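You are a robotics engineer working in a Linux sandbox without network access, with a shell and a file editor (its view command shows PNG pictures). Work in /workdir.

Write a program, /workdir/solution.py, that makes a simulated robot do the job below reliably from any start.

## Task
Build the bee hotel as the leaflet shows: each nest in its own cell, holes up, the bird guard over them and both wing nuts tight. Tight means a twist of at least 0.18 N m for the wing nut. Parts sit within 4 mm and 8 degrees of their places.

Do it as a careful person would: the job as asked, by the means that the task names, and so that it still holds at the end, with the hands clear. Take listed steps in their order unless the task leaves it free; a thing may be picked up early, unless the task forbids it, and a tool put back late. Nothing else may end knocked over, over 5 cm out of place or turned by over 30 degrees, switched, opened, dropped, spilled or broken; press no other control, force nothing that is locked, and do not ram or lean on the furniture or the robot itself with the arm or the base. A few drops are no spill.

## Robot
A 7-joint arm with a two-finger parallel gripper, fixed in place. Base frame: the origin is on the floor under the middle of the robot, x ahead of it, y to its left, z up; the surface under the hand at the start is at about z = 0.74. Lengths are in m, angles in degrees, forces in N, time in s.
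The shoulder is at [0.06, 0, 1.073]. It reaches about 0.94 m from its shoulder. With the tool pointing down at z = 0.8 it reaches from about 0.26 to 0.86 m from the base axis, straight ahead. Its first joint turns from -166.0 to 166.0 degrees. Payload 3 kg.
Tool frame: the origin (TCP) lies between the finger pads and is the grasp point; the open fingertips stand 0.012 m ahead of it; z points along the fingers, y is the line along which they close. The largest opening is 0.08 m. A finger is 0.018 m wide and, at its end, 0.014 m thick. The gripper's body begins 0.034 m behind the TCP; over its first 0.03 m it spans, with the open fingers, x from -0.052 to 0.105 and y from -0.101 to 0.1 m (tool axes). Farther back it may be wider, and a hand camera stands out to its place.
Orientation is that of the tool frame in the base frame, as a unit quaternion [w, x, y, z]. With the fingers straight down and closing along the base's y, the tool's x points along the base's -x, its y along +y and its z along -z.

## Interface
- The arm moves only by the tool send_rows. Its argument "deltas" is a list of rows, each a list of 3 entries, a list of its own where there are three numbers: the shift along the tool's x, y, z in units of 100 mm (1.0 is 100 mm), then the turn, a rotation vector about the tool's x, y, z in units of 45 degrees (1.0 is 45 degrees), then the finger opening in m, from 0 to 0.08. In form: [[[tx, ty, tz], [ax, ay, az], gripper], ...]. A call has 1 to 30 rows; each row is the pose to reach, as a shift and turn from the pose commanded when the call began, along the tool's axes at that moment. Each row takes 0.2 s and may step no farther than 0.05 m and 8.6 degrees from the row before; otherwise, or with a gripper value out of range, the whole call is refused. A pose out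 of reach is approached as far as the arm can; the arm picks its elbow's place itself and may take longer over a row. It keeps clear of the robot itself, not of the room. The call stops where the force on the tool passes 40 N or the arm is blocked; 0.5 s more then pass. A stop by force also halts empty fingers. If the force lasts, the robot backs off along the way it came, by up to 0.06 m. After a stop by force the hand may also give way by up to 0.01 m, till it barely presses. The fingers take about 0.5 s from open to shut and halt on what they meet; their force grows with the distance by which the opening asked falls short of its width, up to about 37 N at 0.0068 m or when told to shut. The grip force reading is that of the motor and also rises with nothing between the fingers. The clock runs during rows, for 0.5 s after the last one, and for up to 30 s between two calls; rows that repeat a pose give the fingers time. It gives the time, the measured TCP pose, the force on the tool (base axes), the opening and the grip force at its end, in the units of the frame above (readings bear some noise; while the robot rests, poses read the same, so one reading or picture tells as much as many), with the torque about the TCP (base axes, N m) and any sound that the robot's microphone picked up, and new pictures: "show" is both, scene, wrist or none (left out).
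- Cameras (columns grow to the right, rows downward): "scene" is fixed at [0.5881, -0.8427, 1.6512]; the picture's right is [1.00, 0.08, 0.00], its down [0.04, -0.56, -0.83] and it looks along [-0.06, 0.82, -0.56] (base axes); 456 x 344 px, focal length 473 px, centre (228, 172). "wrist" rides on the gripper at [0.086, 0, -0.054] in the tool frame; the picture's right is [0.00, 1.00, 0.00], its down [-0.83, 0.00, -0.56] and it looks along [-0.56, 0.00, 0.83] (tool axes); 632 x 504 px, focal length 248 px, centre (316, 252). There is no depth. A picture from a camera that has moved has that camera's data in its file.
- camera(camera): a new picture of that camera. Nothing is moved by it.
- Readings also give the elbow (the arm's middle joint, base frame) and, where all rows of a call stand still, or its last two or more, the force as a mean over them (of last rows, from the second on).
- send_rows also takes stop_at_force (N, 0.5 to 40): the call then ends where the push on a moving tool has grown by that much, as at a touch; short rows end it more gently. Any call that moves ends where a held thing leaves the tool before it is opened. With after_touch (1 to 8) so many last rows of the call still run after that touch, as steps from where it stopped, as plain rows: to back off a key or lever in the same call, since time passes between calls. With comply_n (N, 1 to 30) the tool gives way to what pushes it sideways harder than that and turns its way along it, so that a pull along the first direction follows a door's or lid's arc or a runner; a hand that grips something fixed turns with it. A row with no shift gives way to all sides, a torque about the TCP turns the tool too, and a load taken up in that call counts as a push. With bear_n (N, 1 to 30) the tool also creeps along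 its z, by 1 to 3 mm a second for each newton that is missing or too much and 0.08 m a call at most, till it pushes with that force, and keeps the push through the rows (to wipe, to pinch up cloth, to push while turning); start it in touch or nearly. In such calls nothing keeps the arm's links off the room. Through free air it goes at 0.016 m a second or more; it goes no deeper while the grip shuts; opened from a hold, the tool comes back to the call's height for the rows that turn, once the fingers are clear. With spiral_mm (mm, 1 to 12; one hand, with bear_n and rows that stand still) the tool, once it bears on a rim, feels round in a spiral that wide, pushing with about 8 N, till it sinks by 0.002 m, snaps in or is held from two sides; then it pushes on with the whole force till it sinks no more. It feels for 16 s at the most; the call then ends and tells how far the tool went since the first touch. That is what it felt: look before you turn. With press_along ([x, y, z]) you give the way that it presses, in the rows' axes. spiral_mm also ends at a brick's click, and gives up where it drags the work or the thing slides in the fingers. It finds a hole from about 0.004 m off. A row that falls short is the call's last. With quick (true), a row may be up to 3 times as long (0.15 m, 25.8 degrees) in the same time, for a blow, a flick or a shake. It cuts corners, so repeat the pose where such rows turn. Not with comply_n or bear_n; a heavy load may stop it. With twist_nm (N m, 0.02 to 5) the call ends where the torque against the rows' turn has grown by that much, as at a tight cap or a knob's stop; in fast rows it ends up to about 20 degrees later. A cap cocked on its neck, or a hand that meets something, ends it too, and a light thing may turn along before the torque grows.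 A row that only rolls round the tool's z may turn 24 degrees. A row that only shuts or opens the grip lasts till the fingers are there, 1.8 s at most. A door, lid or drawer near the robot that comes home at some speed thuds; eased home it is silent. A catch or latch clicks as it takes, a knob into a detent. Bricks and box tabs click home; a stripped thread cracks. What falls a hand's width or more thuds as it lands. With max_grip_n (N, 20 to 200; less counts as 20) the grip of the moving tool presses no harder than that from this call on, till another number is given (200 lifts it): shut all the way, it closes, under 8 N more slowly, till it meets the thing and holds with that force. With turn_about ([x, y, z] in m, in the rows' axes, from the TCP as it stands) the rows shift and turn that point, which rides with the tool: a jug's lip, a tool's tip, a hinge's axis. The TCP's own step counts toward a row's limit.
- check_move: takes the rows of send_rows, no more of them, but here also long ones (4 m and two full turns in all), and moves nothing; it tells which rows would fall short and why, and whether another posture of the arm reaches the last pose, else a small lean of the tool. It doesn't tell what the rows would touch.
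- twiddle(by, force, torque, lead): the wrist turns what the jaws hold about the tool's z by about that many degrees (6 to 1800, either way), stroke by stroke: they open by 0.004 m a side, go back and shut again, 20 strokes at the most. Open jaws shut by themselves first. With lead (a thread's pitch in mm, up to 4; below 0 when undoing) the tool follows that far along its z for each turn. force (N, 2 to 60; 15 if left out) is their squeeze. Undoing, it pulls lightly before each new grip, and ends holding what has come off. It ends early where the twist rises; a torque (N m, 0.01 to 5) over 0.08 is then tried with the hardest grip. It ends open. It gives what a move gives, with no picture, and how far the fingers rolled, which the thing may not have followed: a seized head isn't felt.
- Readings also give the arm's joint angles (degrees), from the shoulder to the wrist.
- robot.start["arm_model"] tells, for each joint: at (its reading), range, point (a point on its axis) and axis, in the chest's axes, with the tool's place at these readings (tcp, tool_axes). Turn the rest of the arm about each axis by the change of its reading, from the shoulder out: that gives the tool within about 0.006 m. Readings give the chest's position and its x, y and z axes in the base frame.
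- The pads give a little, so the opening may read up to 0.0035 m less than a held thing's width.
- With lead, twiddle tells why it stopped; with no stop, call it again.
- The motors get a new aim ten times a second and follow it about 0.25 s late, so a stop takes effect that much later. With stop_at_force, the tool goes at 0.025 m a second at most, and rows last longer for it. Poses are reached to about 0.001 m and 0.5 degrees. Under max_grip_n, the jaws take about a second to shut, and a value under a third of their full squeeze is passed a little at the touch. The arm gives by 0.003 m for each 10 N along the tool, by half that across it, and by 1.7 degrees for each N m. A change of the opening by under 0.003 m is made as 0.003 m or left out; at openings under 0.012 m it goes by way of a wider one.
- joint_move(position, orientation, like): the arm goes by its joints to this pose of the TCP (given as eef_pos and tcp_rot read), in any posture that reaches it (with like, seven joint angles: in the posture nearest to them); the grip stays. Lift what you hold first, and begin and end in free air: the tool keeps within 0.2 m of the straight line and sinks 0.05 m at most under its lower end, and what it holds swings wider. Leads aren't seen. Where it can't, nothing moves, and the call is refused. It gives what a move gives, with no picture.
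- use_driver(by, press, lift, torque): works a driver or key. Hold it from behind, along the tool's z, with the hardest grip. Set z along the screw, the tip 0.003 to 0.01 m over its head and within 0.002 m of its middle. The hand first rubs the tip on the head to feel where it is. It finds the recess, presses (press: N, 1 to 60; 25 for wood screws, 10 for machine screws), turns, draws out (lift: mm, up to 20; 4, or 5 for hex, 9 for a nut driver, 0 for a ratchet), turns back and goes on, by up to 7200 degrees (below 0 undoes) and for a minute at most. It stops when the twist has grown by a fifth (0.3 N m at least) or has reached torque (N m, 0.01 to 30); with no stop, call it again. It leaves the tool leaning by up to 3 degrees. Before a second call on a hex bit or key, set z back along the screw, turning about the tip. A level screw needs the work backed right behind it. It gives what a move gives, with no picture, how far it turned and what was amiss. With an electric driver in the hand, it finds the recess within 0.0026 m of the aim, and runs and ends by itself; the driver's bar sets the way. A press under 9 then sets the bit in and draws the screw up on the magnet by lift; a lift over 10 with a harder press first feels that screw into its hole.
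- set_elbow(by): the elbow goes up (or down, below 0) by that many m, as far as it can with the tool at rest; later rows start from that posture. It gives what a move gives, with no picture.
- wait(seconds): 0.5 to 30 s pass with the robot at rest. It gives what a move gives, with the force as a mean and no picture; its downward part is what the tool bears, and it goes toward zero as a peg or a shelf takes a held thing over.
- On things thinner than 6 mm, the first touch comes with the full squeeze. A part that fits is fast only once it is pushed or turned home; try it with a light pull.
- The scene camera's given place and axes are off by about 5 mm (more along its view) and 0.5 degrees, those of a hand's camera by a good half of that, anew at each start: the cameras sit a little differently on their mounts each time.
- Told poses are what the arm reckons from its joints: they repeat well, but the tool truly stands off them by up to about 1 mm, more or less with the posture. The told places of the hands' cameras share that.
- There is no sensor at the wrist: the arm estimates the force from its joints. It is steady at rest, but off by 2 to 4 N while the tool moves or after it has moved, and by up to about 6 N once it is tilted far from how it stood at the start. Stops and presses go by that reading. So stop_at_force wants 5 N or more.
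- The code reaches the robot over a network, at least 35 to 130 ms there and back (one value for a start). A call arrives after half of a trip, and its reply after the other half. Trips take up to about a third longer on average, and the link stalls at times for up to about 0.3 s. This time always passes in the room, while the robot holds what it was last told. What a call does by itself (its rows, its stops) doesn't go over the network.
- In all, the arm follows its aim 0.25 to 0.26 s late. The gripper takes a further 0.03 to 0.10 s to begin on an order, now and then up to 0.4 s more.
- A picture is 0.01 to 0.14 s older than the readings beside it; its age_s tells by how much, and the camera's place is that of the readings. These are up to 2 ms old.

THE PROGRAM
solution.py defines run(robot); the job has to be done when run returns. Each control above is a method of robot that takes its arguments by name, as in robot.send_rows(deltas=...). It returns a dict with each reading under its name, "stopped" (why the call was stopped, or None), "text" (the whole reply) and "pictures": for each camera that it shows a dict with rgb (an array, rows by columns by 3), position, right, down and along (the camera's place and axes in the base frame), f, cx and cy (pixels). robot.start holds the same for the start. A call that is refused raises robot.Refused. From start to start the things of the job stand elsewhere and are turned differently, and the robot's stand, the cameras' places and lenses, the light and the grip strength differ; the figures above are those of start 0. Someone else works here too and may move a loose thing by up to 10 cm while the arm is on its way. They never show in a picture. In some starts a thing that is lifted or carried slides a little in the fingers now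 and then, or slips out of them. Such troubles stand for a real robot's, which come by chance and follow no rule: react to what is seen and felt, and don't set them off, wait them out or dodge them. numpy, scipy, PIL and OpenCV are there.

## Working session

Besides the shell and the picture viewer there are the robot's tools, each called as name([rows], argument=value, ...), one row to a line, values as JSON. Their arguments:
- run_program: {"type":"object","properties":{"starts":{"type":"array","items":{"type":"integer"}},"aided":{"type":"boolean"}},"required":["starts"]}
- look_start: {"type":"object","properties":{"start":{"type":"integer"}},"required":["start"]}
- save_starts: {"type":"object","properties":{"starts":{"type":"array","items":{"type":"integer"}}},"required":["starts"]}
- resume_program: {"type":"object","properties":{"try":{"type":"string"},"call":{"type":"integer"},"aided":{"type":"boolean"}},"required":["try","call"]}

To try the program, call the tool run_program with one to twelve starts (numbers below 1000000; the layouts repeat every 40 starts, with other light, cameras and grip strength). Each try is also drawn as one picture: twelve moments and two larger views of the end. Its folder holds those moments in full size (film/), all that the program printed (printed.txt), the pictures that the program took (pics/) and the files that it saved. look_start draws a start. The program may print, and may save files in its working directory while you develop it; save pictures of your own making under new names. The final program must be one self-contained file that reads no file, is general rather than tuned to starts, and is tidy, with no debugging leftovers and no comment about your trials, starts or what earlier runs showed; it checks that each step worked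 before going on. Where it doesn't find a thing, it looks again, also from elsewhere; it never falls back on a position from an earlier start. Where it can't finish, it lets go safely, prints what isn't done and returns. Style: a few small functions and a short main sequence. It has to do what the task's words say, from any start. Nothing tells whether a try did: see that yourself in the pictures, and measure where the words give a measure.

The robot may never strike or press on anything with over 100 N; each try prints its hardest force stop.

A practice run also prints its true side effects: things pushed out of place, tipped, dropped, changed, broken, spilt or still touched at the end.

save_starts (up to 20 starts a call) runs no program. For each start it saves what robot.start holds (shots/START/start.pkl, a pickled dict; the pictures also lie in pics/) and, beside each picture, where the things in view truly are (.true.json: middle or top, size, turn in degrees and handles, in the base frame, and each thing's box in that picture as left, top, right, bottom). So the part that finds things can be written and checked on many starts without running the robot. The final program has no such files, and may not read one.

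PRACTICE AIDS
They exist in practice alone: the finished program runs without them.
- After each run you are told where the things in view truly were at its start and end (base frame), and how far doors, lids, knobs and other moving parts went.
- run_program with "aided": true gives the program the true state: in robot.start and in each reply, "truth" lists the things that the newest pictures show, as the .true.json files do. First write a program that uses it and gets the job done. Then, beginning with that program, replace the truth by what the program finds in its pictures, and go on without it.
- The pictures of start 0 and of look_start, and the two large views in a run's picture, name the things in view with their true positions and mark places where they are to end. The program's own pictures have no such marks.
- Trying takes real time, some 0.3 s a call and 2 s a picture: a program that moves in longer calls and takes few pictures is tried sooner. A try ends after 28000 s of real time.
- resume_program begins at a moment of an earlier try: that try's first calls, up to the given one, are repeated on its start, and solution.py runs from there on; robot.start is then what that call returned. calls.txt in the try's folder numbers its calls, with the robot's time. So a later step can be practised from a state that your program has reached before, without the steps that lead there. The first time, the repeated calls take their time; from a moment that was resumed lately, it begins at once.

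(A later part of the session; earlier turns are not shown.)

View /workdir/view/w0.png

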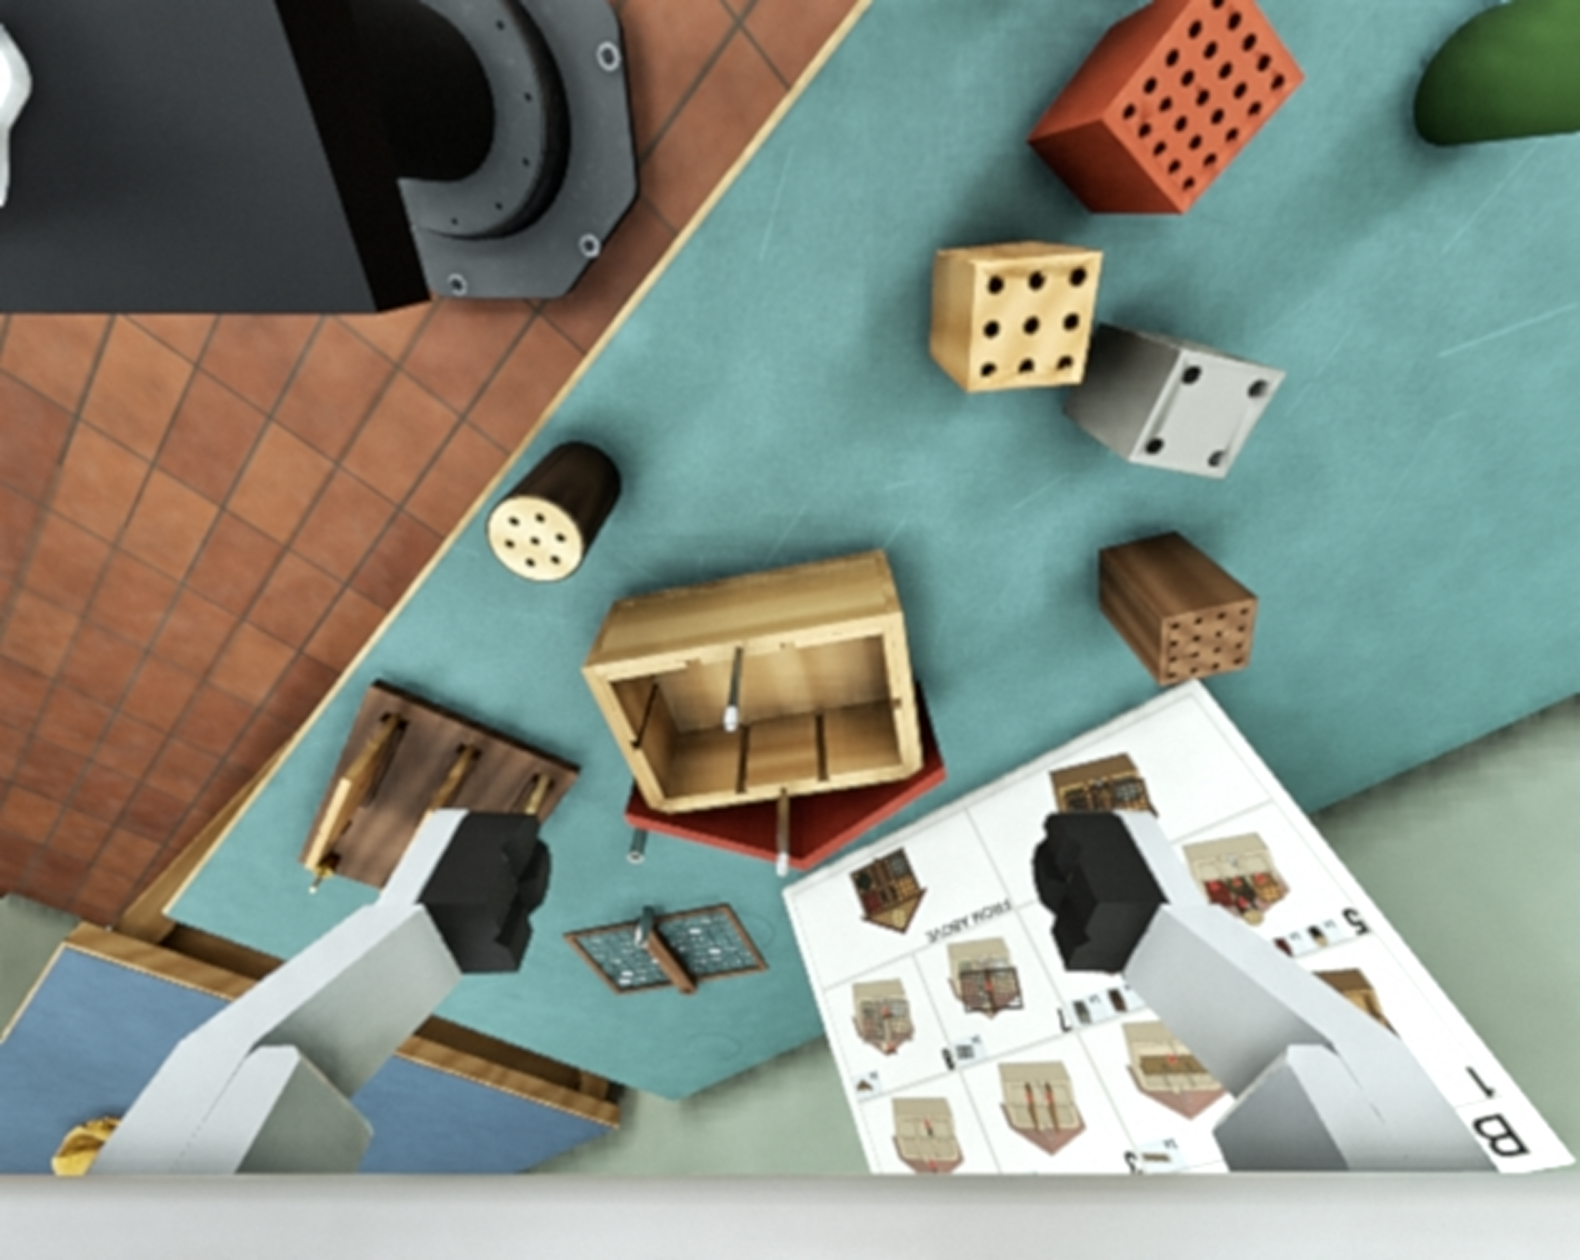

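View /workdir/view/scene0.png

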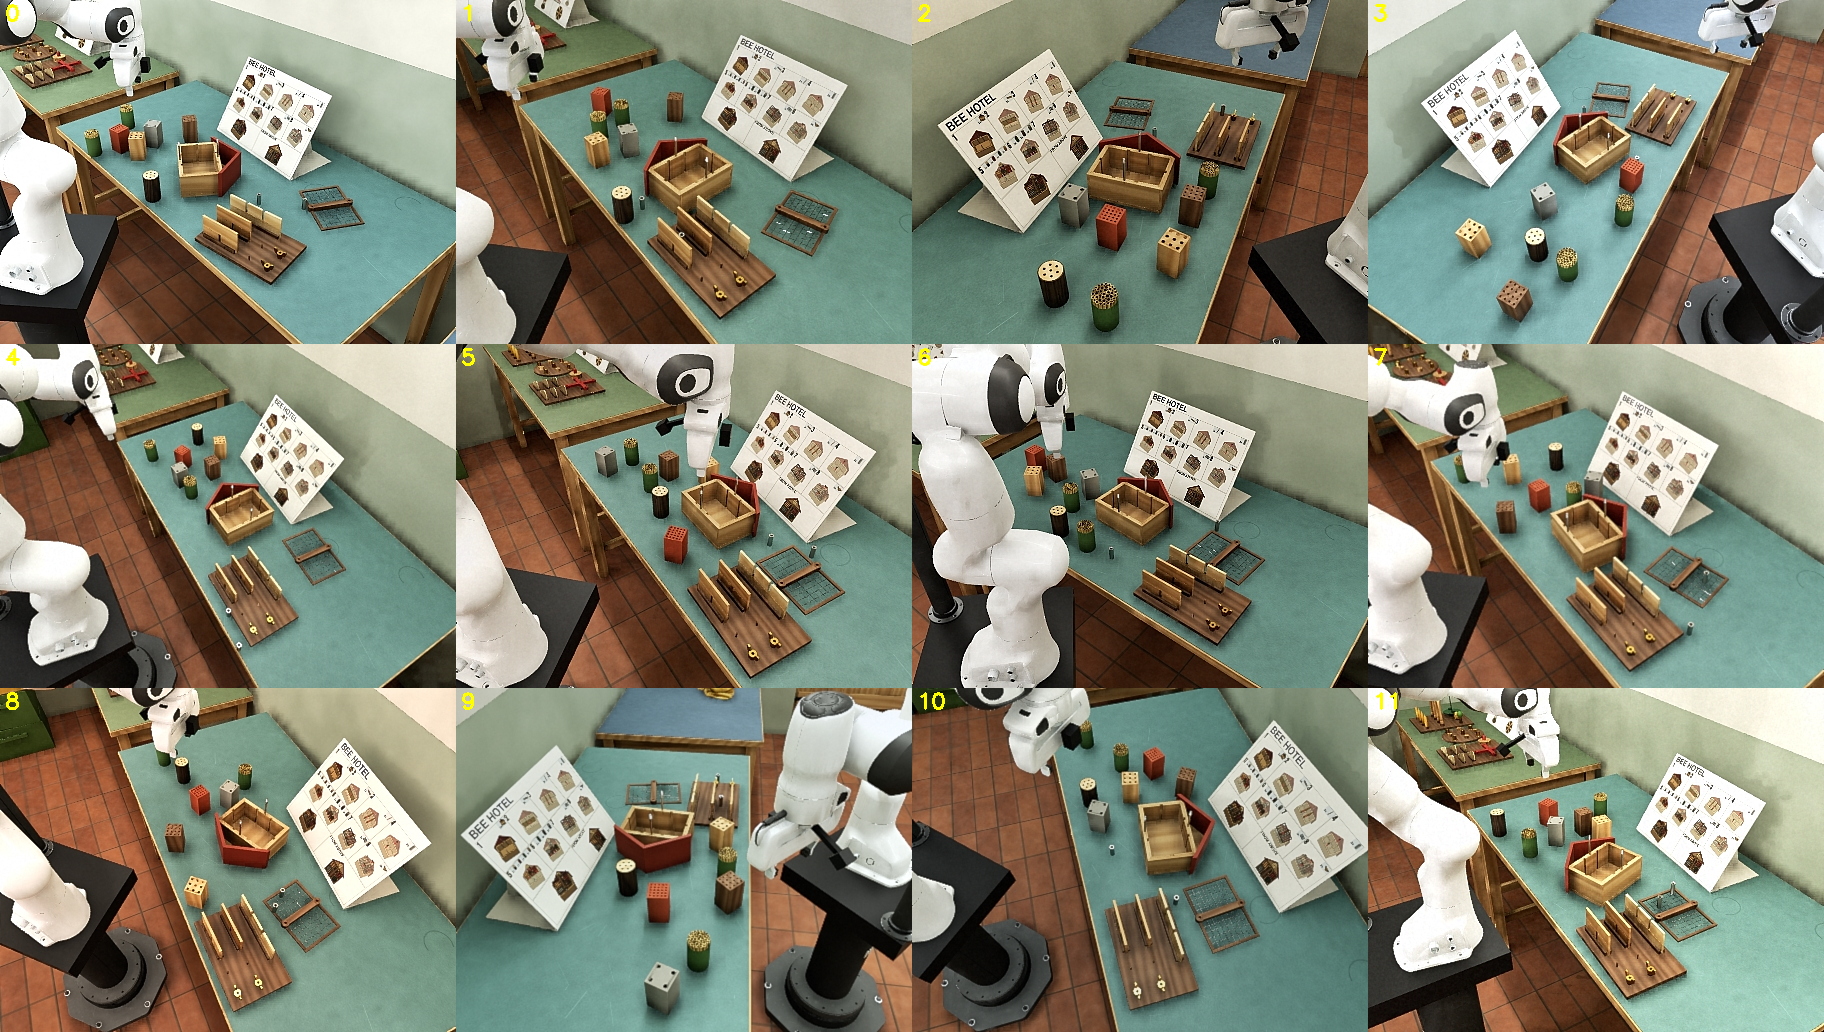

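View /workdir/view/scene12.png

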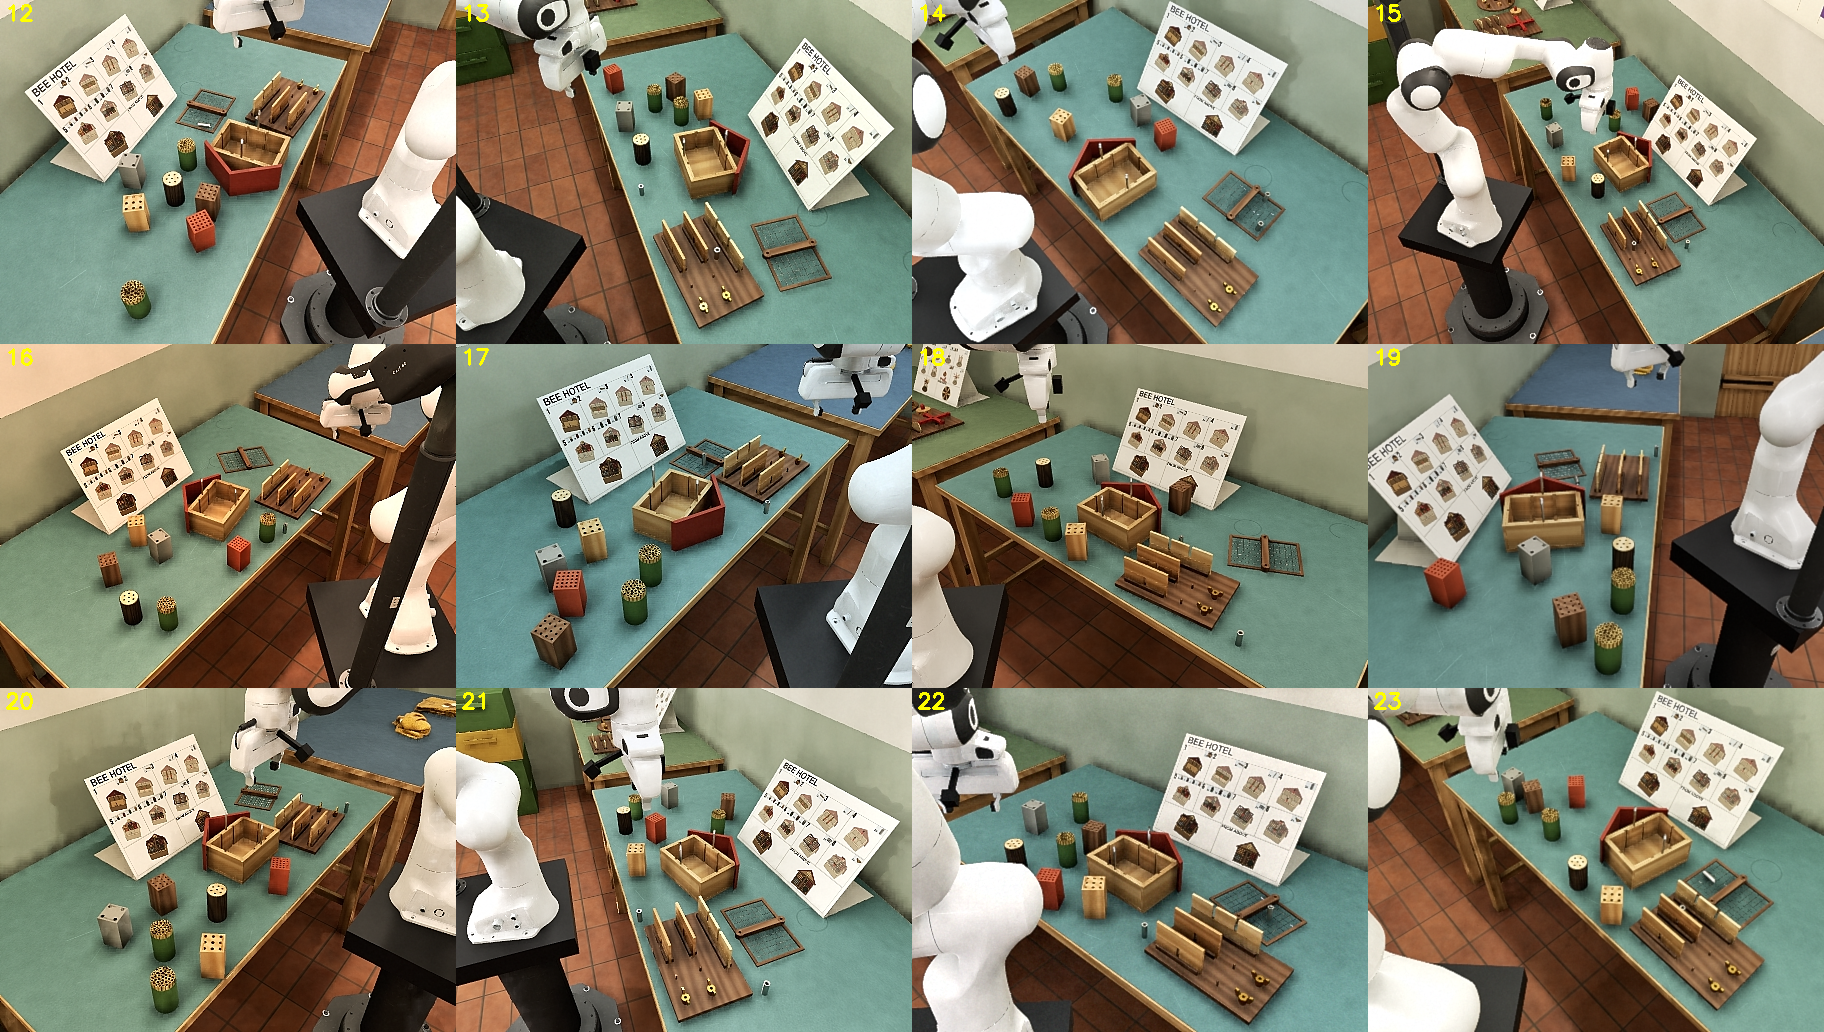

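View /workdir/view/scene24.png

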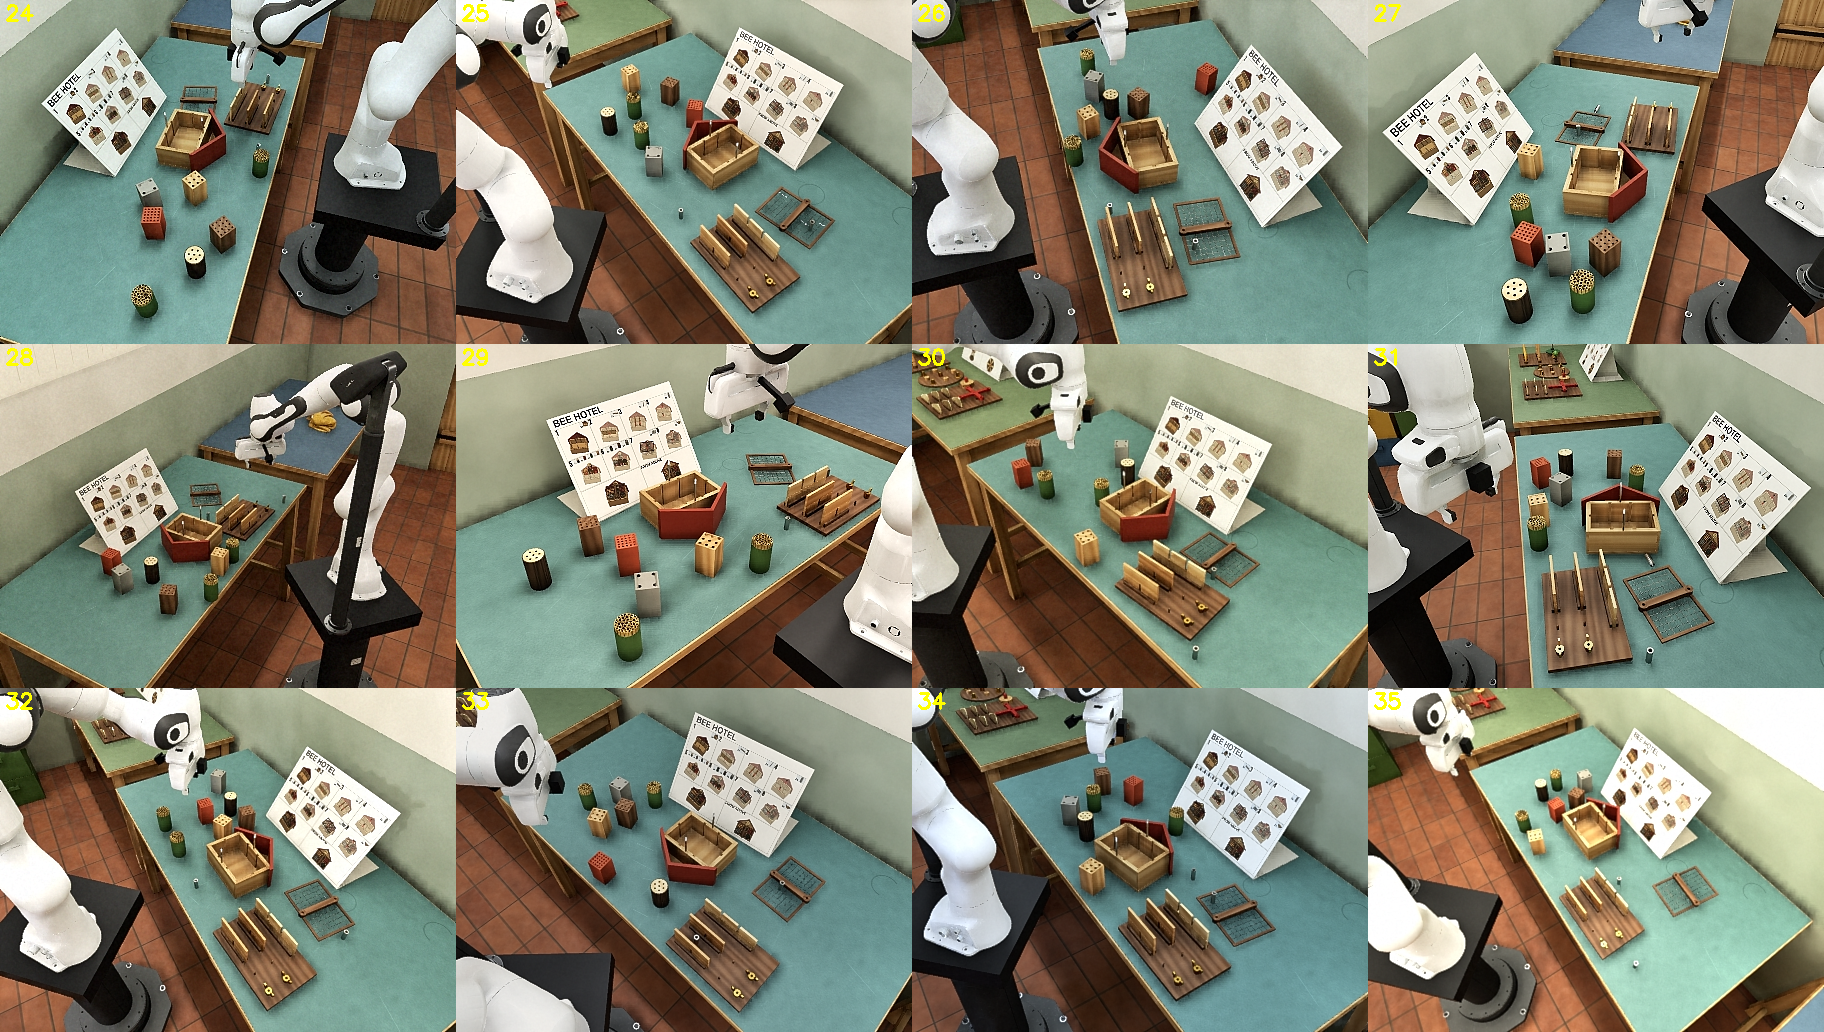

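```bash
cd /workdir; cat > dev/truth.py <<'EOF'
import json, numpy as np, pickle
def things(s):
    out=[]
    for c in ('scene','wrist'):
        for t in json.load(open(f'/workdir/shots/{s}/pics/000_{c}.true.json'))['things']:
            if not any(o['name']==t['name'] and o['centre']==t['centre'] for o in out): out.append(t)
    return out
if __name__=='__main__':
    for s in range(40):
        T=things(s)
        d=pickle.load(open(f'shots/{s}/start.pkl','rb'))
        print('==',s,len(T),d['eef_pos'],d['tcp_rot'],d['chest position'],'scene',d['pictures']['scene']['position'],round(d['pictures']['scene']['f']),d['pictures']['scene']['rgb'].shape,'wf',d['pictures']['wrist']['f'],d['pictures']['wrist']['rgb'].shape)
        if s<40:
            print('   '+'; '.join(f"{t['name'][:9]} {t['centre'][0]:.2f},{t['centre'][1]:.2f},{t['yaw']:.0f}"+(f" TILT{t['tilt']}" if t['tilt'] else '') for t in sorted(T,key=lambda t:t['name'])))
EOF
python3 dev/truth.py
```

```text
== 0 16 [0.2002, 0.4406, 1.0652] [0.0, 0.0, 1.0, 0.0] [-0.0001, 0.0, 1.0729] scene [ 0.5881 -0.8427  1.6512] 473 (344, 456, 3) wf 247.7 (504, 632, 3)
   bee hotel 0.42,0.43,-78; bird guar 0.80,0.31,-73; brown nes 0.32,0.68,106; grey nest 0.19,0.63,-100; long divi 0.58,0.19,-35; nest log 0.26,0.31,97; pale nest 0.15,0.54,5; red nest  0.08,0.59,-126; reed bund -0.01,0.55,-10; reed bund 0.06,0.75,-168; short div 0.52,0.15,-35; short div 0.49,0.11,-35; spacer 0.72,0.29,-92; spacer 0.59,0.31,119; wing nut 0.65,0.07,-35; wing nut 0.61,0.02,-35
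== 1 16 [-0.0107, 0.5082, 1.0154] [0.0, 0.0, 1.0, 0.0] [-0.0, 0.0001, 1.0728] scene [ 0.5226 -0.3684  1.5092] 412 (344, 456, 3) wf 247.7 (504, 632, 3)
   bee hotel 0.39,0.51,50; bird guar 0.72,0.41,-116; brown nes 0.32,0.85,1; grey nest 0.21,0.63,119; long divi 0.52,0.32,-43; nest log 0.27,0.35,-70; pale nest 0.13,0.57,-43; red nest  0.06,0.84,170; reed bund 0.15,0.78,-78; reed bund 0.10,0.69,44; short div 0.45,0.29,-43; short div 0.41,0.25,-43; spacer 0.30,0.39,-159; spacer 0.43,0.27,-92; wing nut 0.57,0.18,-43; wing nut 0.53,0.14,-43
== 2 16 [0.3962, 0.1287, 1.086] [0.0, 0.0, 1.0, 0.0] [0.0001, 0.0001, 1.073] scene [-0.3098  0.6763  1.4485] 405 (344, 456, 3) wf 247.7 (504, 632, 3)
   bee hotel 0.47,0.38,-128; bird guar 0.81,0.28,148; brown nes 0.29,0.31,49; grey nest 0.39,0.57,47; long divi 0.58,0.12,-44; nest log 0.19,0.66,53; pale nest 0.17,0.41,-52; red nest  0.29,0.51,-132; reed bund 0.10,0.58,31; reed bund 0.36,0.23,11; short div 0.51,0.10,-44; short div 0.47,0.06,-44; spacer 0.64,0.26,-32; spacer 0.67,0.01,-24; wing nut 0.63,-0.01,-44; wing nut 0.59,-0.05,-44
== 3 16 [0.4781, 0.0824, 1.0661] [0.0, 0.001, 1.0, 0.0] [-0.0001, -0.0, 1.0729] scene [-0.3104  0.7052  1.6025] 366 (344, 456, 3) wf 247.7 (504, 632, 3)
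   bee hotel 0.50,0.49,-63; bird guar 0.74,0.33,-27; brown nes 0.05,0.78,-45; grey nest 0.31,0.67,-162; long divi 0.62,0.25,-46; nest log 0.18,0.71,87; pale nest 0.24,0.86,-135; red nest  0.33,0.41,-52; reed bund 0.22,0.47,71; reed bund 0.11,0.65,116; short div 0.55,0.23,-46; short div 0.51,0.19,-46; spacer 0.68,0.45,-39; spacer 0.40,0.36,-144; wing nut 0.66,0.12,-46; wing nut 0.62,0.08,-46
== 4 16 [0.3528, 0.4348, 1.0526] [0.0, 0.0, 1.0, 0.0] [-0.0001, -0.0001, 1.0731] scene [ 0.2623 -0.5086  1.6669] 312 (344, 456, 3) wf 247.7 (504, 632, 3)
   bee hotel 0.66,0.11,1; bird guar 0.80,-0.17,-95; brown nes 0.69,0.35,0; grey nest 0.56,0.38,-86; long divi 0.60,-0.16,-90; nest log 0.74,0.58,79; pale nest 0.78,0.44,-112; red nest  0.61,0.47,111; reed bund 0.51,0.58,58; reed bund 0.56,0.29,-110; short div 0.54,-0.13,-90; short div 0.48,-0.13,-90; spacer 0.44,-0.21,-160; spacer 0.42,-0.30,-31; wing nut 0.54,-0.29,-90; wing nut 0.48,-0.29,-90
== 5 16 [0.4055, 0.3756, 1.0531] [0.0, 0.0, 1.0, 0.0] [-0.0001, 0.0, 1.073] scene [ 0.508  -0.3339  1.5024] 378 (344, 456, 3) wf 247.7 (504, 632, 3)
   bee hotel 0.46,0.54,-46; bird guar 0.67,0.35,-48; brown nes 0.23,0.72,52; grey nest 0.01,0.69,-28; long divi 0.57,0.27,-48; nest log 0.25,0.52,-57; pale nest 0.37,0.70,-140; red nest  0.34,0.35,85; reed bund 0.08,0.77,-53; reed bund 0.19,0.63,-17; short div 0.51,0.25,-48; short div 0.46,0.21,-48; spacer 0.70,0.43,120; spacer 0.59,0.45,72; wing nut 0.61,0.13,-48; wing nut 0.57,0.09,-48
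== 6 16 [0.1521, 0.4477, 1.0507] [0.0, -0.001, 1.0, -0.002] [0.0002, 0.0001, 1.0729] scene [ 0.2633 -0.6778  1.7069] 473 (344, 456, 3) wf 247.7 (504, 632, 3)
   bee hotel 0.38,0.49,-48; bird guar 0.60,0.28,-50; brown nes 0.11,0.74,32; grey nest 0.23,0.62,15; long divi 0.50,0.20,-45; nest log 0.13,0.44,-141; pale nest 0.04,0.67,171; red nest  0.04,0.80,-133; reed bund 0.21,0.37,19; reed bund 0.16,0.56,-160; short div 0.43,0.17,-45; short div 0.39,0.13,-45; spacer 0.61,0.40,90; spacer 0.28,0.31,-76; wing nut 0.54,0.06,-45; wing nut 0.50,0.02,-45
== 7 16 [0.1777, 0.3358, 1.0166] [0.0, 0.0, 1.0, 0.0] [-0.0001, 0.0001, 1.0729] scene [ 0.5913 -0.6079  1.7169] 473 (344, 456, 3) wf 247.7 (504, 632, 3)
   bee hotel 0.44,0.41,-50; bird guar 0.70,0.31,-33; brown nes 0.16,0.42,104; grey nest 0.40,0.61,83; long divi 0.57,0.20,-45; nest log 0.24,0.76,124; pale nest 0.11,0.67,117; red nest  0.24,0.54,47; reed bund -0.06,0.64,179; reed bund 0.35,0.55,134; short div 0.51,0.18,-45; short div 0.47,0.14,-45; spacer 0.75,0.29,-17; spacer 0.71,0.12,-59; wing nut 0.62,0.07,-45; wing nut 0.58,0.03,-45
== 8 16 [0.2429, 0.4841, 1.0531] [0.0, 0.0, 1.0, 0.0] [-0.0, 0.0, 1.0731] scene [ 0.6422 -0.2129  1.6413] 336 (344, 456, 3) wf 247.7 (504, 632, 3)
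   bee hotel 0.46,0.43,158; bird guar 0.70,0.26,-34; brown nes 0.25,0.35,-72; grey nest 0.35,0.59,167; long divi 0.59,0.15,-44; nest log 0.14,0.64,-175; pale nest 0.40,0.19,-88; red nest  0.26,0.53,150; reed bund 0.03,0.71,137; reed bund 0.37,0.70,-118; short div 0.53,0.12,-44; short div 0.49,0.08,-44; spacer 0.63,0.29,-154; spacer 0.62,0.23,171; wing nut 0.64,0.02,-44; wing nut 0.60,-0.03,-44
== 9 14 [-0.0183, 0.4719, 1.0185] [0.0, 0.0, 1.0, 0.0] [-0.0, 0.0, 1.073] scene [-0.3282  0.9532  1.4901] 396 (344, 456, 3) wf 247.7 (504, 632, 3)
   bee hotel 0.43,0.47,40; bird guar 0.70,0.29,-125; brown nes 0.14,0.45,1; grey nest 0.03,0.73,26; long divi 0.54,0.24,-45; nest log 0.34,0.62,-69; pale nest 0.33,0.31,-80; red nest  0.22,0.60,-130; reed bund 0.22,0.38,-153; reed bund 0.06,0.62,59; short div 0.47,0.21,-45; short div 0.43,0.17,-45; spacer 0.48,0.17,147; wing nut 0.58,0.10,-45
== 10 16 [0.3089, 0.3744, 1.1149] [0.0, 0.001, 1.0, 0.001] [0.0001, -0.0001, 1.0731] scene [ 0.7423 -0.0511  1.6595] 368 (344, 456, 3) wf 247.7 (504, 632, 3)
   bee hotel 0.54,0.53,-53; bird guar 0.74,0.39,-41; brown nes 0.47,0.72,10; grey nest 0.31,0.47,104; long divi 0.64,0.27,-45; nest log 0.23,0.54,111; pale nest 0.33,0.62,-148; red nest  0.34,0.74,-28; reed bund 0.24,0.72,144; reed bund 0.07,0.75,-74; short div 0.58,0.25,-45; short div 0.54,0.21,-45; spacer 0.39,0.41,61; spacer 0.62,0.35,-3; wing nut 0.69,0.14,-45; wing nut 0.65,0.10,-45
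== 11 16 [0.3904, 0.1453, 1.0949] [0.0, 0.0, 1.0, 0.0] [0.0, 0.0, 1.073] scene [-0.0965 -0.9933  1.61  ] 473 (344, 456, 3) wf 247.7 (504, 632, 3)
   bee hotel 0.51,0.03,19; bird guar 0.62,-0.23,-92; brown nes 0.62,0.29,-180; grey nest 0.50,0.28,143; long divi 0.48,-0.26,-92; nest log 0.35,0.44,-104; pale nest 0.64,0.21,-4; red nest  0.54,0.42,111; reed bund 0.73,0.37,-174; reed bund 0.39,0.26,-17; short div 0.42,-0.23,-92; short div 0.36,-0.22,-92; spacer 0.59,-0.18,69; spacer 0.67,-0.15,140; wing nut 0.42,-0.38,-92; wing nut 0.36,-0.38,-92
== 12 16 [0.3801, 0.2679, 1.1052] [0.0, 0.0, 1.0, 0.0] [0.0001, 0.0001, 1.073] scene [-0.3595  0.594   1.5544] 381 (344, 456, 3) wf 247.7 (504, 632, 3)
   bee hotel 0.31,0.32,46; bird guar 0.60,0.34,-42; brown nes 0.20,0.46,56; grey nest 0.37,0.62,-118; long divi 0.56,0.14,-51; nest log 0.27,0.53,19; pale nest 0.23,0.63,-11; red nest  0.13,0.50,98; reed bund 0.01,0.67,163; reed bund 0.38,0.46,-136; short div 0.49,0.12,-51; short div 0.44,0.09,-51; spacer 0.52,0.37,-31 TILT90; spacer 0.47,0.21,-48; wing nut 0.59,0.00,-51; wing nut 0.54,-0.03,-51
== 13 16 [0.0929, 0.4361, 1.0633] [0.0, 0.0, 1.0, 0.0] [-0.0001, -0.0, 1.0729] scene [ 0.6275 -0.1697  1.6011] 386 (344, 456, 3) wf 247.7 (504, 632, 3)
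   bee hotel 0.40,0.57,-51; bird guar 0.67,0.39,-52; brown nes 0.15,0.84,-112; grey nest 0.06,0.63,24; long divi 0.51,0.33,-40; nest log 0.18,0.52,127; pale nest 0.27,0.79,-139; red nest  -0.08,0.80,-30; reed bund 0.11,0.76,81; reed bund 0.22,0.73,60; short div 0.45,0.30,-40; short div 0.41,0.26,-40; spacer 0.51,0.29,-51; spacer 0.24,0.40,88; wing nut 0.56,0.20,-40; wing nut 0.53,0.16,-40
== 14 16 [0.3405, 0.3455, 1.1082] [-0.001, 0.0, 1.0, 0.0] [-0.0, 0.0, 1.073] scene [ 0.0925 -0.4563  1.7069] 385 (344, 456, 3) wf 247.7 (504, 632, 3)
   bee hotel 0.43,0.07,-6; bird guar 0.66,-0.25,-87; brown nes 0.47,0.54,-81; grey nest 0.66,0.18,75; long divi 0.49,-0.25,-88; nest log 0.36,0.51,42; pale nest 0.44,0.30,-72; red nest  0.65,0.05,164; reed bund 0.56,0.49,-5; reed bund 0.67,0.31,-157; short div 0.43,-0.23,-88; short div 0.37,-0.23,-88; spacer 0.71,-0.29,154; spacer 0.63,-0.33,40; wing nut 0.43,-0.38,-88; wing nut 0.38,-0.39,-88
== 15 16 [0.4049, 0.2715, 1.1018] [0.001, -0.001, 1.0, 0.0] [-0.0001, 0.0001, 1.073] scene [ 0.7503 -0.8092  2.1016] 473 (344, 456, 3) wf 247.7 (504, 632, 3)
   bee hotel 0.48,0.43,-41; bird guar 0.70,0.25,-45; brown nes 0.49,0.74,49; grey nest 0.16,0.47,-38; long divi 0.64,0.15,-46; nest log 0.41,0.27,-48; pale nest 0.28,0.31,19; red nest  0.40,0.79,116; reed bund 0.36,0.63,81; reed bund 0.06,0.61,-161; short div 0.57,0.13,-46; short div 0.53,0.09,-46; spacer 0.77,0.13,-49; spacer 0.60,0.06,116; wing nut 0.68,0.02,-46; wing nut 0.64,-0.02,-46
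== 16 16 [0.4766, 0.0438, 1.0419] [0.0, 0.0, 1.0, 0.0] [0.0002, 0.0001, 1.0732] scene [-0.7186  0.5315  1.8062] 473 (344, 456, 3) wf 247.7 (504, 632, 3)
   bee hotel 0.49,0.48,-33; bird guar 0.81,0.32,-80; brown nes 0.23,0.78,15; grey nest 0.31,0.64,-55; long divi 0.60,0.24,-40; nest log 0.09,0.71,60; pale nest 0.39,0.71,4; red nest  0.26,0.41,135; reed bund 0.06,0.62,27; reed bund 0.36,0.30,168; short div 0.54,0.21,-40; short div 0.50,0.17,-40; spacer 0.38,0.24,157; spacer 0.47,0.12,-41 TILT90; wing nut 0.66,0.11,-40; wing nut 0.62,0.06,-40
== 17 16 [0.439, -0.0113, 1.0271] [0.0, -0.001, 1.0, 0.0] [0.0, 0.0, 1.073] scene [-0.4485  0.4637  1.4804] 432 (344, 456, 3) wf 247.7 (504, 632, 3)
   bee hotel 0.40,0.35,146; bird guar 0.70,0.25,-45; brown nes 0.04,0.64,146; grey nest 0.23,0.66,25; long divi 0.63,0.15,-49; nest log 0.43,0.66,-20; pale nest 0.30,0.58,-163; red nest  0.15,0.62,87; reed bund 0.11,0.49,33; reed bund 0.21,0.45,-118; short div 0.56,0.13,-49; short div 0.52,0.09,-49; spacer 0.42,0.13,-133; spacer 0.66,0.26,113; wing nut 0.66,0.01,-49; wing nut 0.62,-0.02,-49
== 18 16 [0.2827, 0.4706, 1.0907] [0.0, 0.0, 1.0, 0.0] [-0.0, 0.0, 1.073] scene [ 0.4196 -0.5596  1.4694] 415 (344, 456, 3) wf 247.7 (504, 632, 3)
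   bee hotel 0.48,0.44,-45; bird guar 0.85,0.26,-19; brown nes 0.66,0.49,-136; grey nest 0.42,0.71,103; long divi 0.60,0.23,-39; nest log 0.23,0.70,80; pale nest 0.34,0.31,-93; red nest  0.18,0.48,-92; reed bund 0.10,0.65,77; reed bund 0.27,0.40,-58; short div 0.54,0.20,-39; short div 0.51,0.15,-39; spacer 0.69,-0.02,120; spacer 0.62,0.31,-129; wing nut 0.67,0.10,-39; wing nut 0.63,0.06,-39
== 19 16 [0.372, 0.1473, 1.0859] [0.001, 0.0, 1.0, 0.0] [0.0001, -0.0001, 1.0731] scene [-0.4054  0.8516  1.4109] 423 (344, 456, 3) wf 247.7 (504, 632, 3)
   bee hotel 0.41,0.44,-119; bird guar 0.67,0.24,-19; brown nes 0.06,0.58,-104; grey nest 0.25,0.56,-81; long divi 0.50,0.19,-42; nest log 0.14,0.39,-2; pale nest 0.29,0.31,-44; red nest  0.30,0.74,-61; reed bund 0.06,0.46,-149; reed bund -0.03,0.56,-55; short div 0.44,0.16,-42; short div 0.40,0.12,-42; spacer 0.55,0.25,-113 TILT90; spacer 0.53,-0.06,-125; wing nut 0.56,0.06,-42; wing nut 0.52,0.02,-42
== 20 16 [0.4171, 0.2357, 1.0936] [0.0, 0.0, 1.0, 0.0] [0.0001, -0.0, 1.0729] scene [-0.022   0.9322  1.4788] 404 (344, 456, 3) wf 247.7 (504, 632, 3)
   bee hotel 0.57,0.14,-89; bird guar 0.72,-0.22,-71; brown nes 0.57,0.43,169; grey nest 0.58,0.57,-70; long divi 0.52,-0.10,-85; nest log 0.44,0.37,-130; pale nest 0.35,0.50,-145; red nest  0.38,0.19,119; reed bund 0.37,0.63,-165; reed bund 0.46,0.54,-76; short div 0.46,-0.07,-85; short div 0.40,-0.08,-85; spacer 0.41,-0.30,-120; spacer 0.57,-0.26,-58; wing nut 0.47,-0.23,-85; wing nut 0.42,-0.23,-85
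== 21 16 [0.3687, -0.0864, 1.0886] [0.0, 0.0, 1.0, 0.0] [0.0, 0.0, 1.0729] scene [ 0.2332 -0.7526  1.438 ] 343 (344, 456, 3) wf 247.7 (504, 632, 3)
   bee hotel 0.57,-0.00,-72; bird guar 0.62,-0.26,-88; brown nes 0.77,0.28,156; grey nest 0.59,0.44,-72; long divi 0.48,-0.26,-89; nest log 0.38,0.31,-46; pale nest 0.37,0.07,162; red nest  0.47,0.22,-64; reed bund 0.44,0.39,-9; reed bund 0.69,0.18,-110; short div 0.42,-0.23,-89; short div 0.36,-0.23,-89; spacer 0.54,-0.42,-61; spacer 0.33,-0.13,-10; wing nut 0.42,-0.39,-89; wing nut 0.37,-0.39,-89
== 22 16 [0.4358, 0.0631, 1.0237] [0.0, 0.001, 1.0, 0.0] [-0.0, 0.0001, 1.0731] scene [-0.3848 -0.2357  1.4545] 444 (344, 456, 3) wf 247.7 (504, 632, 3)
   bee hotel 0.54,-0.29,-136; bird guar 0.39,-0.56,30; brown nes 0.66,-0.17,-29; grey nest 0.80,0.01,-33; long divi 0.30,-0.46,-137; nest log 0.59,0.04,-93; pale nest 0.41,-0.17,86; red nest  0.45,-0.07,-102; reed bund 0.85,-0.12,43; reed bund 0.62,-0.09,27; short div 0.28,-0.39,-137; short div 0.24,-0.35,-137; spacer 0.36,-0.58,-87; spacer 0.33,-0.28,-12; wing nut 0.17,-0.50,-137; wing nut 0.13,-0.45,-137
== 23 16 [0.1008, 0.5247, 1.0708] [0.0, 0.0, 1.0, 0.0] [0.0002, 0.0002, 1.0728] scene [ 0.3519 -0.2023  1.5755] 405 (344, 456, 3) wf 247.7 (504, 632, 3)
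   bee hotel 0.42,0.58,35; bird guar 0.65,0.45,-50; brown nes 0.11,0.75,-67; grey nest 0.04,0.81,-36; long divi 0.57,0.35,-46; nest log 0.27,0.46,1; pale nest 0.35,0.36,-91; red nest  0.24,0.78,-174; reed bund 0.04,0.70,-6; reed bund 0.18,0.63,175; short div 0.51,0.33,-46; short div 0.47,0.29,-46; spacer 0.61,0.49,36 TILT90; spacer 0.52,0.36,-42; wing nut 0.62,0.22,-46; wing nut 0.58,0.18,-46
== 24 16 [0.445, -0.0095, 1.012] [0.0, 0.0, 1.0, 0.0] [0.0001, 0.0001, 1.073] scene [0.2432 0.8629 1.6337] 357 (344, 456, 3) wf 247.7 (504, 632, 3)
   bee hotel 0.58,0.08,93; bird guar 0.66,-0.16,-76; brown nes 0.40,0.40,145; grey nest 0.64,0.33,-42; long divi 0.51,-0.16,-93; nest log 0.44,0.49,-110; pale nest 0.52,0.27,-32; red nest  0.59,0.42,17; reed bund 0.52,0.62,-170; reed bund 0.36,0.12,6; short div 0.44,-0.13,-93; short div 0.39,-0.13,-93; spacer 0.43,-0.35,-34; spacer 0.38,0.04,-46; wing nut 0.44,-0.28,-93; wing nut 0.38,-0.28,-93
== 25 16 [-0.0175, 0.4631, 1.0446] [0.0, -0.001, 1.0, -0.001] [0.0, -0.0001, 1.073] scene [ 0.5327 -0.5858  1.8657] 473 (344, 456, 3) wf 247.7 (504, 632, 3)
   bee hotel 0.46,0.49,47; bird guar 0.72,0.29,-34; brown nes 0.26,0.75,158; grey nest 0.28,0.40,-84; long divi 0.60,0.18,-45; nest log 0.09,0.56,13; pale nest 0.11,0.80,46; red nest  0.37,0.64,88; reed bund 0.21,0.51,115; reed bund 0.15,0.65,-133; short div 0.54,0.16,-45; short div 0.50,0.12,-45; spacer 0.39,0.23,83; spacer 0.76,0.25,-140; wing nut 0.65,0.05,-45; wing nut 0.61,0.01,-45
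== 26 16 [0.4676, 0.2298, 1.0517] [0.0, 0.0, 1.0, -0.001] [-0.0001, -0.0001, 1.0728] scene [ 0.2334 -0.7944  1.8141] 473 (344, 456, 3) wf 247.7 (504, 632, 3)
   bee hotel 0.49,0.08,87; bird guar 0.61,-0.19,-97; brown nes 0.57,0.28,-149; grey nest 0.45,0.40,52; long divi 0.48,-0.20,-93; nest log 0.48,0.30,-163; pale nest 0.40,0.25,18; red nest  0.82,0.34,29; reed bund 0.46,0.53,-1; reed bund 0.33,0.14,-149; short div 0.42,-0.16,-93; short div 0.36,-0.16,-93; spacer 0.38,-0.07,-176; spacer 0.56,-0.24,118; wing nut 0.42,-0.32,-93; wing nut 0.36,-0.32,-93
== 27 16 [0.4221, 0.1951, 1.0912] [0.0, 0.0, 1.0, 0.0] [0.0001, -0.0001, 1.0727] scene [-0.3636  0.8028  1.4625] 374 (344, 456, 3) wf 247.7 (504, 632, 3)
   bee hotel 0.29,0.45,146; bird guar 0.60,0.38,-44; brown nes 0.08,0.57,-164; grey nest 0.12,0.66,73; long divi 0.51,0.25,-38; nest log 0.05,0.77,105; pale nest 0.46,0.61,46; red nest  0.18,0.71,131; reed bund 0.28,0.69,154; reed bund 0.02,0.65,145; short div 0.45,0.22,-38; short div 0.42,0.17,-38; spacer 0.57,0.41,6; spacer 0.69,0.29,47 TILT90; wing nut 0.57,0.12,-38; wing nut 0.54,0.07,-38
== 28 16 [0.4889, 0.2112, 1.0092] [0.0, 0.0, 1.0, 0.0] [0.0002, -0.0001, 1.073] scene [-1.0954  0.8295  1.8779] 473 (344, 456, 3) wf 247.7 (504, 632, 3)
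   bee hotel 0.37,0.55,43; bird guar 0.75,0.38,-9; brown nes 0.06,0.68,158; grey nest 0.21,0.81,28; long divi 0.52,0.34,-49; nest log 0.22,0.71,74; pale nest 0.20,0.46,-127; red nest  0.31,0.84,-44; reed bund 0.07,0.53,-2; reed bund 0.25,0.40,-125; short div 0.45,0.32,-49; short div 0.41,0.28,-49; spacer 0.58,0.05,164; spacer 0.54,0.42,147; wing nut 0.56,0.20,-49; wing nut 0.51,0.16,-49
== 29 16 [0.3985, 0.0991, 1.1013] [0.0, 0.0, 1.0, 0.0] [-0.0001, -0.0001, 1.0731] scene [-0.1665  0.7317  1.4785] 437 (344, 456, 3) wf 247.7 (504, 632, 3)
   bee hotel 0.58,0.10,86; bird guar 0.62,-0.29,-39; brown nes 0.65,0.37,160; grey nest 0.39,0.38,-122; long divi 0.43,-0.23,-91; nest log 0.62,0.52,67; pale nest 0.40,0.19,112; red nest  0.52,0.34,153; reed bund 0.32,0.47,124; reed bund 0.32,0.09,-55; short div 0.37,-0.20,-91; short div 0.31,-0.20,-91; spacer 0.38,-0.08,-174; spacer 0.46,-0.38,68; wing nut 0.37,-0.35,-91; wing nut 0.31,-0.35,-91
== 30 16 [0.4472, 0.244, 1.0652] [0.0, 0.0, 1.0, 0.0] [0.0001, -0.0002, 1.0731] scene [ 0.702  -0.8531  1.6922] 464 (344, 456, 3) wf 247.7 (504, 632, 3)
   bee hotel 0.64,0.27,-134; bird guar 0.86,0.12,136; brown nes 0.21,0.58,6; grey nest 0.53,0.60,-175; long divi 0.74,0.04,-39; nest log 0.57,0.48,-118; pale nest 0.49,0.09,37; red nest  0.20,0.45,-144; reed bund 0.30,0.39,-147; reed bund 0.49,0.36,32; short div 0.68,0.01,-39; short div 0.65,-0.03,-39; spacer 0.84,0.04,-167; spacer 0.79,-0.21,-157; wing nut 0.81,-0.09,-39; wing nut 0.77,-0.13,-39
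== 31 16 [0.414, 0.0822, 1.0556] [0.0, 0.0, 1.0, 0.0] [0.0001, -0.0002, 1.0729] scene [ 0.8856 -0.2252  1.4308] 365 (344, 456, 3) wf 247.7 (504, 632, 3)
   bee hotel 0.49,0.49,34; bird guar 0.72,0.32,-34; brown nes 0.32,0.73,-150; grey nest 0.27,0.51,-6; long divi 0.60,0.25,-47; nest log 0.18,0.65,-175; pale nest 0.28,0.38,141; red nest  0.15,0.55,68; reed bund 0.44,0.69,10; reed bund 0.34,0.30,89; short div 0.53,0.23,-47; short div 0.49,0.19,-47; spacer 0.75,0.16,53; spacer 0.62,0.42,-128 TILT90; wing nut 0.64,0.11,-47; wing nut 0.60,0.07,-47
== 32 16 [0.2663, 0.4799, 1.0062] [0.0, 0.0, 1.0, 0.0] [-0.0, 0.0, 1.0731] scene [ 0.6026 -0.3156  1.609 ] 323 (344, 456, 3) wf 247.7 (504, 632, 3)
   bee hotel 0.47,0.40,-45; bird guar 0.73,0.30,130; brown nes 0.43,0.60,123; grey nest 0.26,0.81,-10; long divi 0.61,0.17,-42; nest log 0.35,0.67,29; pale nest 0.35,0.53,-114; red nest  0.26,0.60,-53; reed bund 0.13,0.52,-102; reed bund 0.23,0.41,-143; short div 0.55,0.14,-42; short div 0.51,0.10,-42; spacer 0.33,0.28,-158; spacer 0.81,0.21,77; wing nut 0.66,0.04,-42; wing nut 0.62,-0.00,-42
== 33 16 [0.0521, 0.4469, 1.0893] [0.0, 0.0, 1.0, -0.001] [-0.0002, 0.0, 1.0731] scene [ 0.367  -0.1409  1.7211] 371 (344, 456, 3) wf 247.7 (504, 632, 3)
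   bee hotel 0.39,0.51,136; bird guar 0.68,0.41,-137; brown nes 0.18,0.68,-115; grey nest 0.15,0.77,-127; long divi 0.49,0.27,-45; nest log 0.30,0.37,150; pale nest 0.10,0.64,163; red nest  0.12,0.46,53; reed bund 0.27,0.76,93; reed bund 0.04,0.76,93; short div 0.42,0.25,-45; short div 0.38,0.20,-45; spacer 0.40,0.23,139; spacer 0.65,0.40,-1; wing nut 0.53,0.14,-45; wing nut 0.49,0.10,-45
== 34 16 [0.3173, 0.3668, 1.1084] [0.0, 0.0, 1.0, 0.0] [0.0003, 0.0, 1.073] scene [ 0.622  -0.713   1.7222] 473 (344, 456, 3) wf 247.7 (504, 632, 3)
   bee hotel 0.41,0.35,-35; bird guar 0.71,0.19,-52; brown nes 0.20,0.69,30; grey nest 0.14,0.50,96; long divi 0.58,0.10,-45; nest log 0.22,0.42,18; pale nest 0.30,0.21,-27; red nest  0.32,0.66,-120; reed bund 0.20,0.58,-138; reed bund 0.50,0.52,-133; short div 0.52,0.08,-45; short div 0.48,0.04,-45; spacer 0.58,0.30,-4; spacer 0.65,0.22,169; wing nut 0.63,-0.03,-45; wing nut 0.59,-0.07,-45
== 35 16 [0.0116, 0.4999, 1.0642] [-0.001, 0.0, 1.0, 0.0] [-0.0, -0.0001, 1.0731] scene [ 0.5935 -0.2009  1.6857] 302 (344, 456, 3) wf 247.7 (504, 632, 3)
   bee hotel 0.45,0.56,-46; bird guar 0.80,0.37,-142; brown nes 0.33,0.68,161; grey nest 0.34,0.79,-52; long divi 0.55,0.28,-43; nest log 0.17,0.70,-76; pale nest 0.24,0.43,118; red nest  0.27,0.60,50; reed bund 0.16,0.52,3; reed bund 0.22,0.78,-128; short div 0.48,0.26,-43; short div 0.44,0.21,-43; spacer 0.66,0.07,163; spacer 0.57,0.35,-161; wing nut 0.60,0.15,-43; wing nut 0.56,0.11,-43
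== 36 16 [-0.0566, 0.4813, 1.0759] [-0.001, 0.0, 1.0, -0.001] [-0.0001, -0.0001, 1.0729] scene [ 0.3796 -0.3604  1.5284] 364 (344, 456, 3) wf 247.7 (504, 632, 3)
   bee hotel 0.39,0.49,-39; bird guar 0.66,0.33,-53; brown nes 0.12,0.71,103; grey nest 0.02,0.75,3; long divi 0.56,0.20,-45; nest log 0.19,0.45,-105; pale nest 0.26,0.73,114; red nest  0.18,0.61,-42; reed bund 0.07,0.54,85; reed bund 0.32,0.28,128; short div 0.49,0.18,-45; short div 0.45,0.14,-45; spacer 0.49,0.35,-87; spacer 0.63,0.12,-178; wing nut 0.60,0.07,-45; wing nut 0.56,0.03,-45
== 37 16 [0.0551, 0.3967, 1.0329] [0.0, 0.0, 1.0, 0.0] [0.0, 0.0, 1.073] scene [ 0.3732 -0.4417  1.5043] 357 (344, 456, 3) wf 247.7 (504, 632, 3)
   bee hotel 0.47,0.39,-126; bird guar 0.68,0.22,-60; brown nes 0.34,0.56,156; grey nest 0.18,0.74,7; long divi 0.56,0.13,-46; nest log 0.05,0.60,-97; pale nest 0.36,0.22,179; red nest  0.21,0.61,32; reed bund 0.20,0.45,-164; reed bund 0.11,0.40,-45; short div 0.50,0.11,-46; short div 0.46,0.07,-46; spacer 0.63,0.27,-69; spacer 0.60,0.25,24 TILT90; wing nut 0.61,-0.00,-46; wing nut 0.57,-0.04,-46
== 38 16 [0.0464, 0.4879, 1.0107] [0.0, 0.0, 1.0, 0.0] [-0.0, -0.0, 1.073] scene [ 0.3272 -0.376   1.476 ] 364 (344, 456, 3) wf 247.7 (504, 632, 3)
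   bee hotel 0.46,0.55,-62; bird guar 0.70,0.34,-39; brown nes 0.27,0.72,-14; grey nest 0.29,0.43,-43; long divi 0.58,0.27,-45; nest log -0.01,0.81,-108; pale nest 0.39,0.32,-44; red nest  0.34,0.78,-86; reed bund 0.14,0.72,172; reed bund 0.20,0.59,24; short div 0.52,0.25,-45; short div 0.47,0.21,-45; spacer 0.74,0.36,-70; spacer 0.61,0.39,94; wing nut 0.62,0.14,-45; wing nut 0.58,0.10,-45
== 39 16 [0.491, 0.218, 1.0651] [0.0, 0.0, 1.0, 0.0] [-0.0001, -0.0, 1.073] scene [-0.2465  0.6415  1.6712] 342 (344, 456, 3) wf 247.7 (504, 632, 3)
   bee hotel 0.33,0.47,-47; bird guar 0.59,0.37,136; brown nes 0.43,0.60,-145; grey nest 0.12,0.55,-36; long divi 0.48,0.20,-44; nest log 0.13,0.41,105; pale nest 0.02,0.69,-80; red nest  0.23,0.71,169; reed bund -0.03,0.60,20; reed bund 0.30,0.25,96; short div 0.41,0.17,-44; short div 0.38,0.13,-44; spacer 0.61,0.34,45 TILT90; spacer 0.55,0.11,45; wing nut 0.53,0.07,-44; wing nut 0.49,0.02,-44
```

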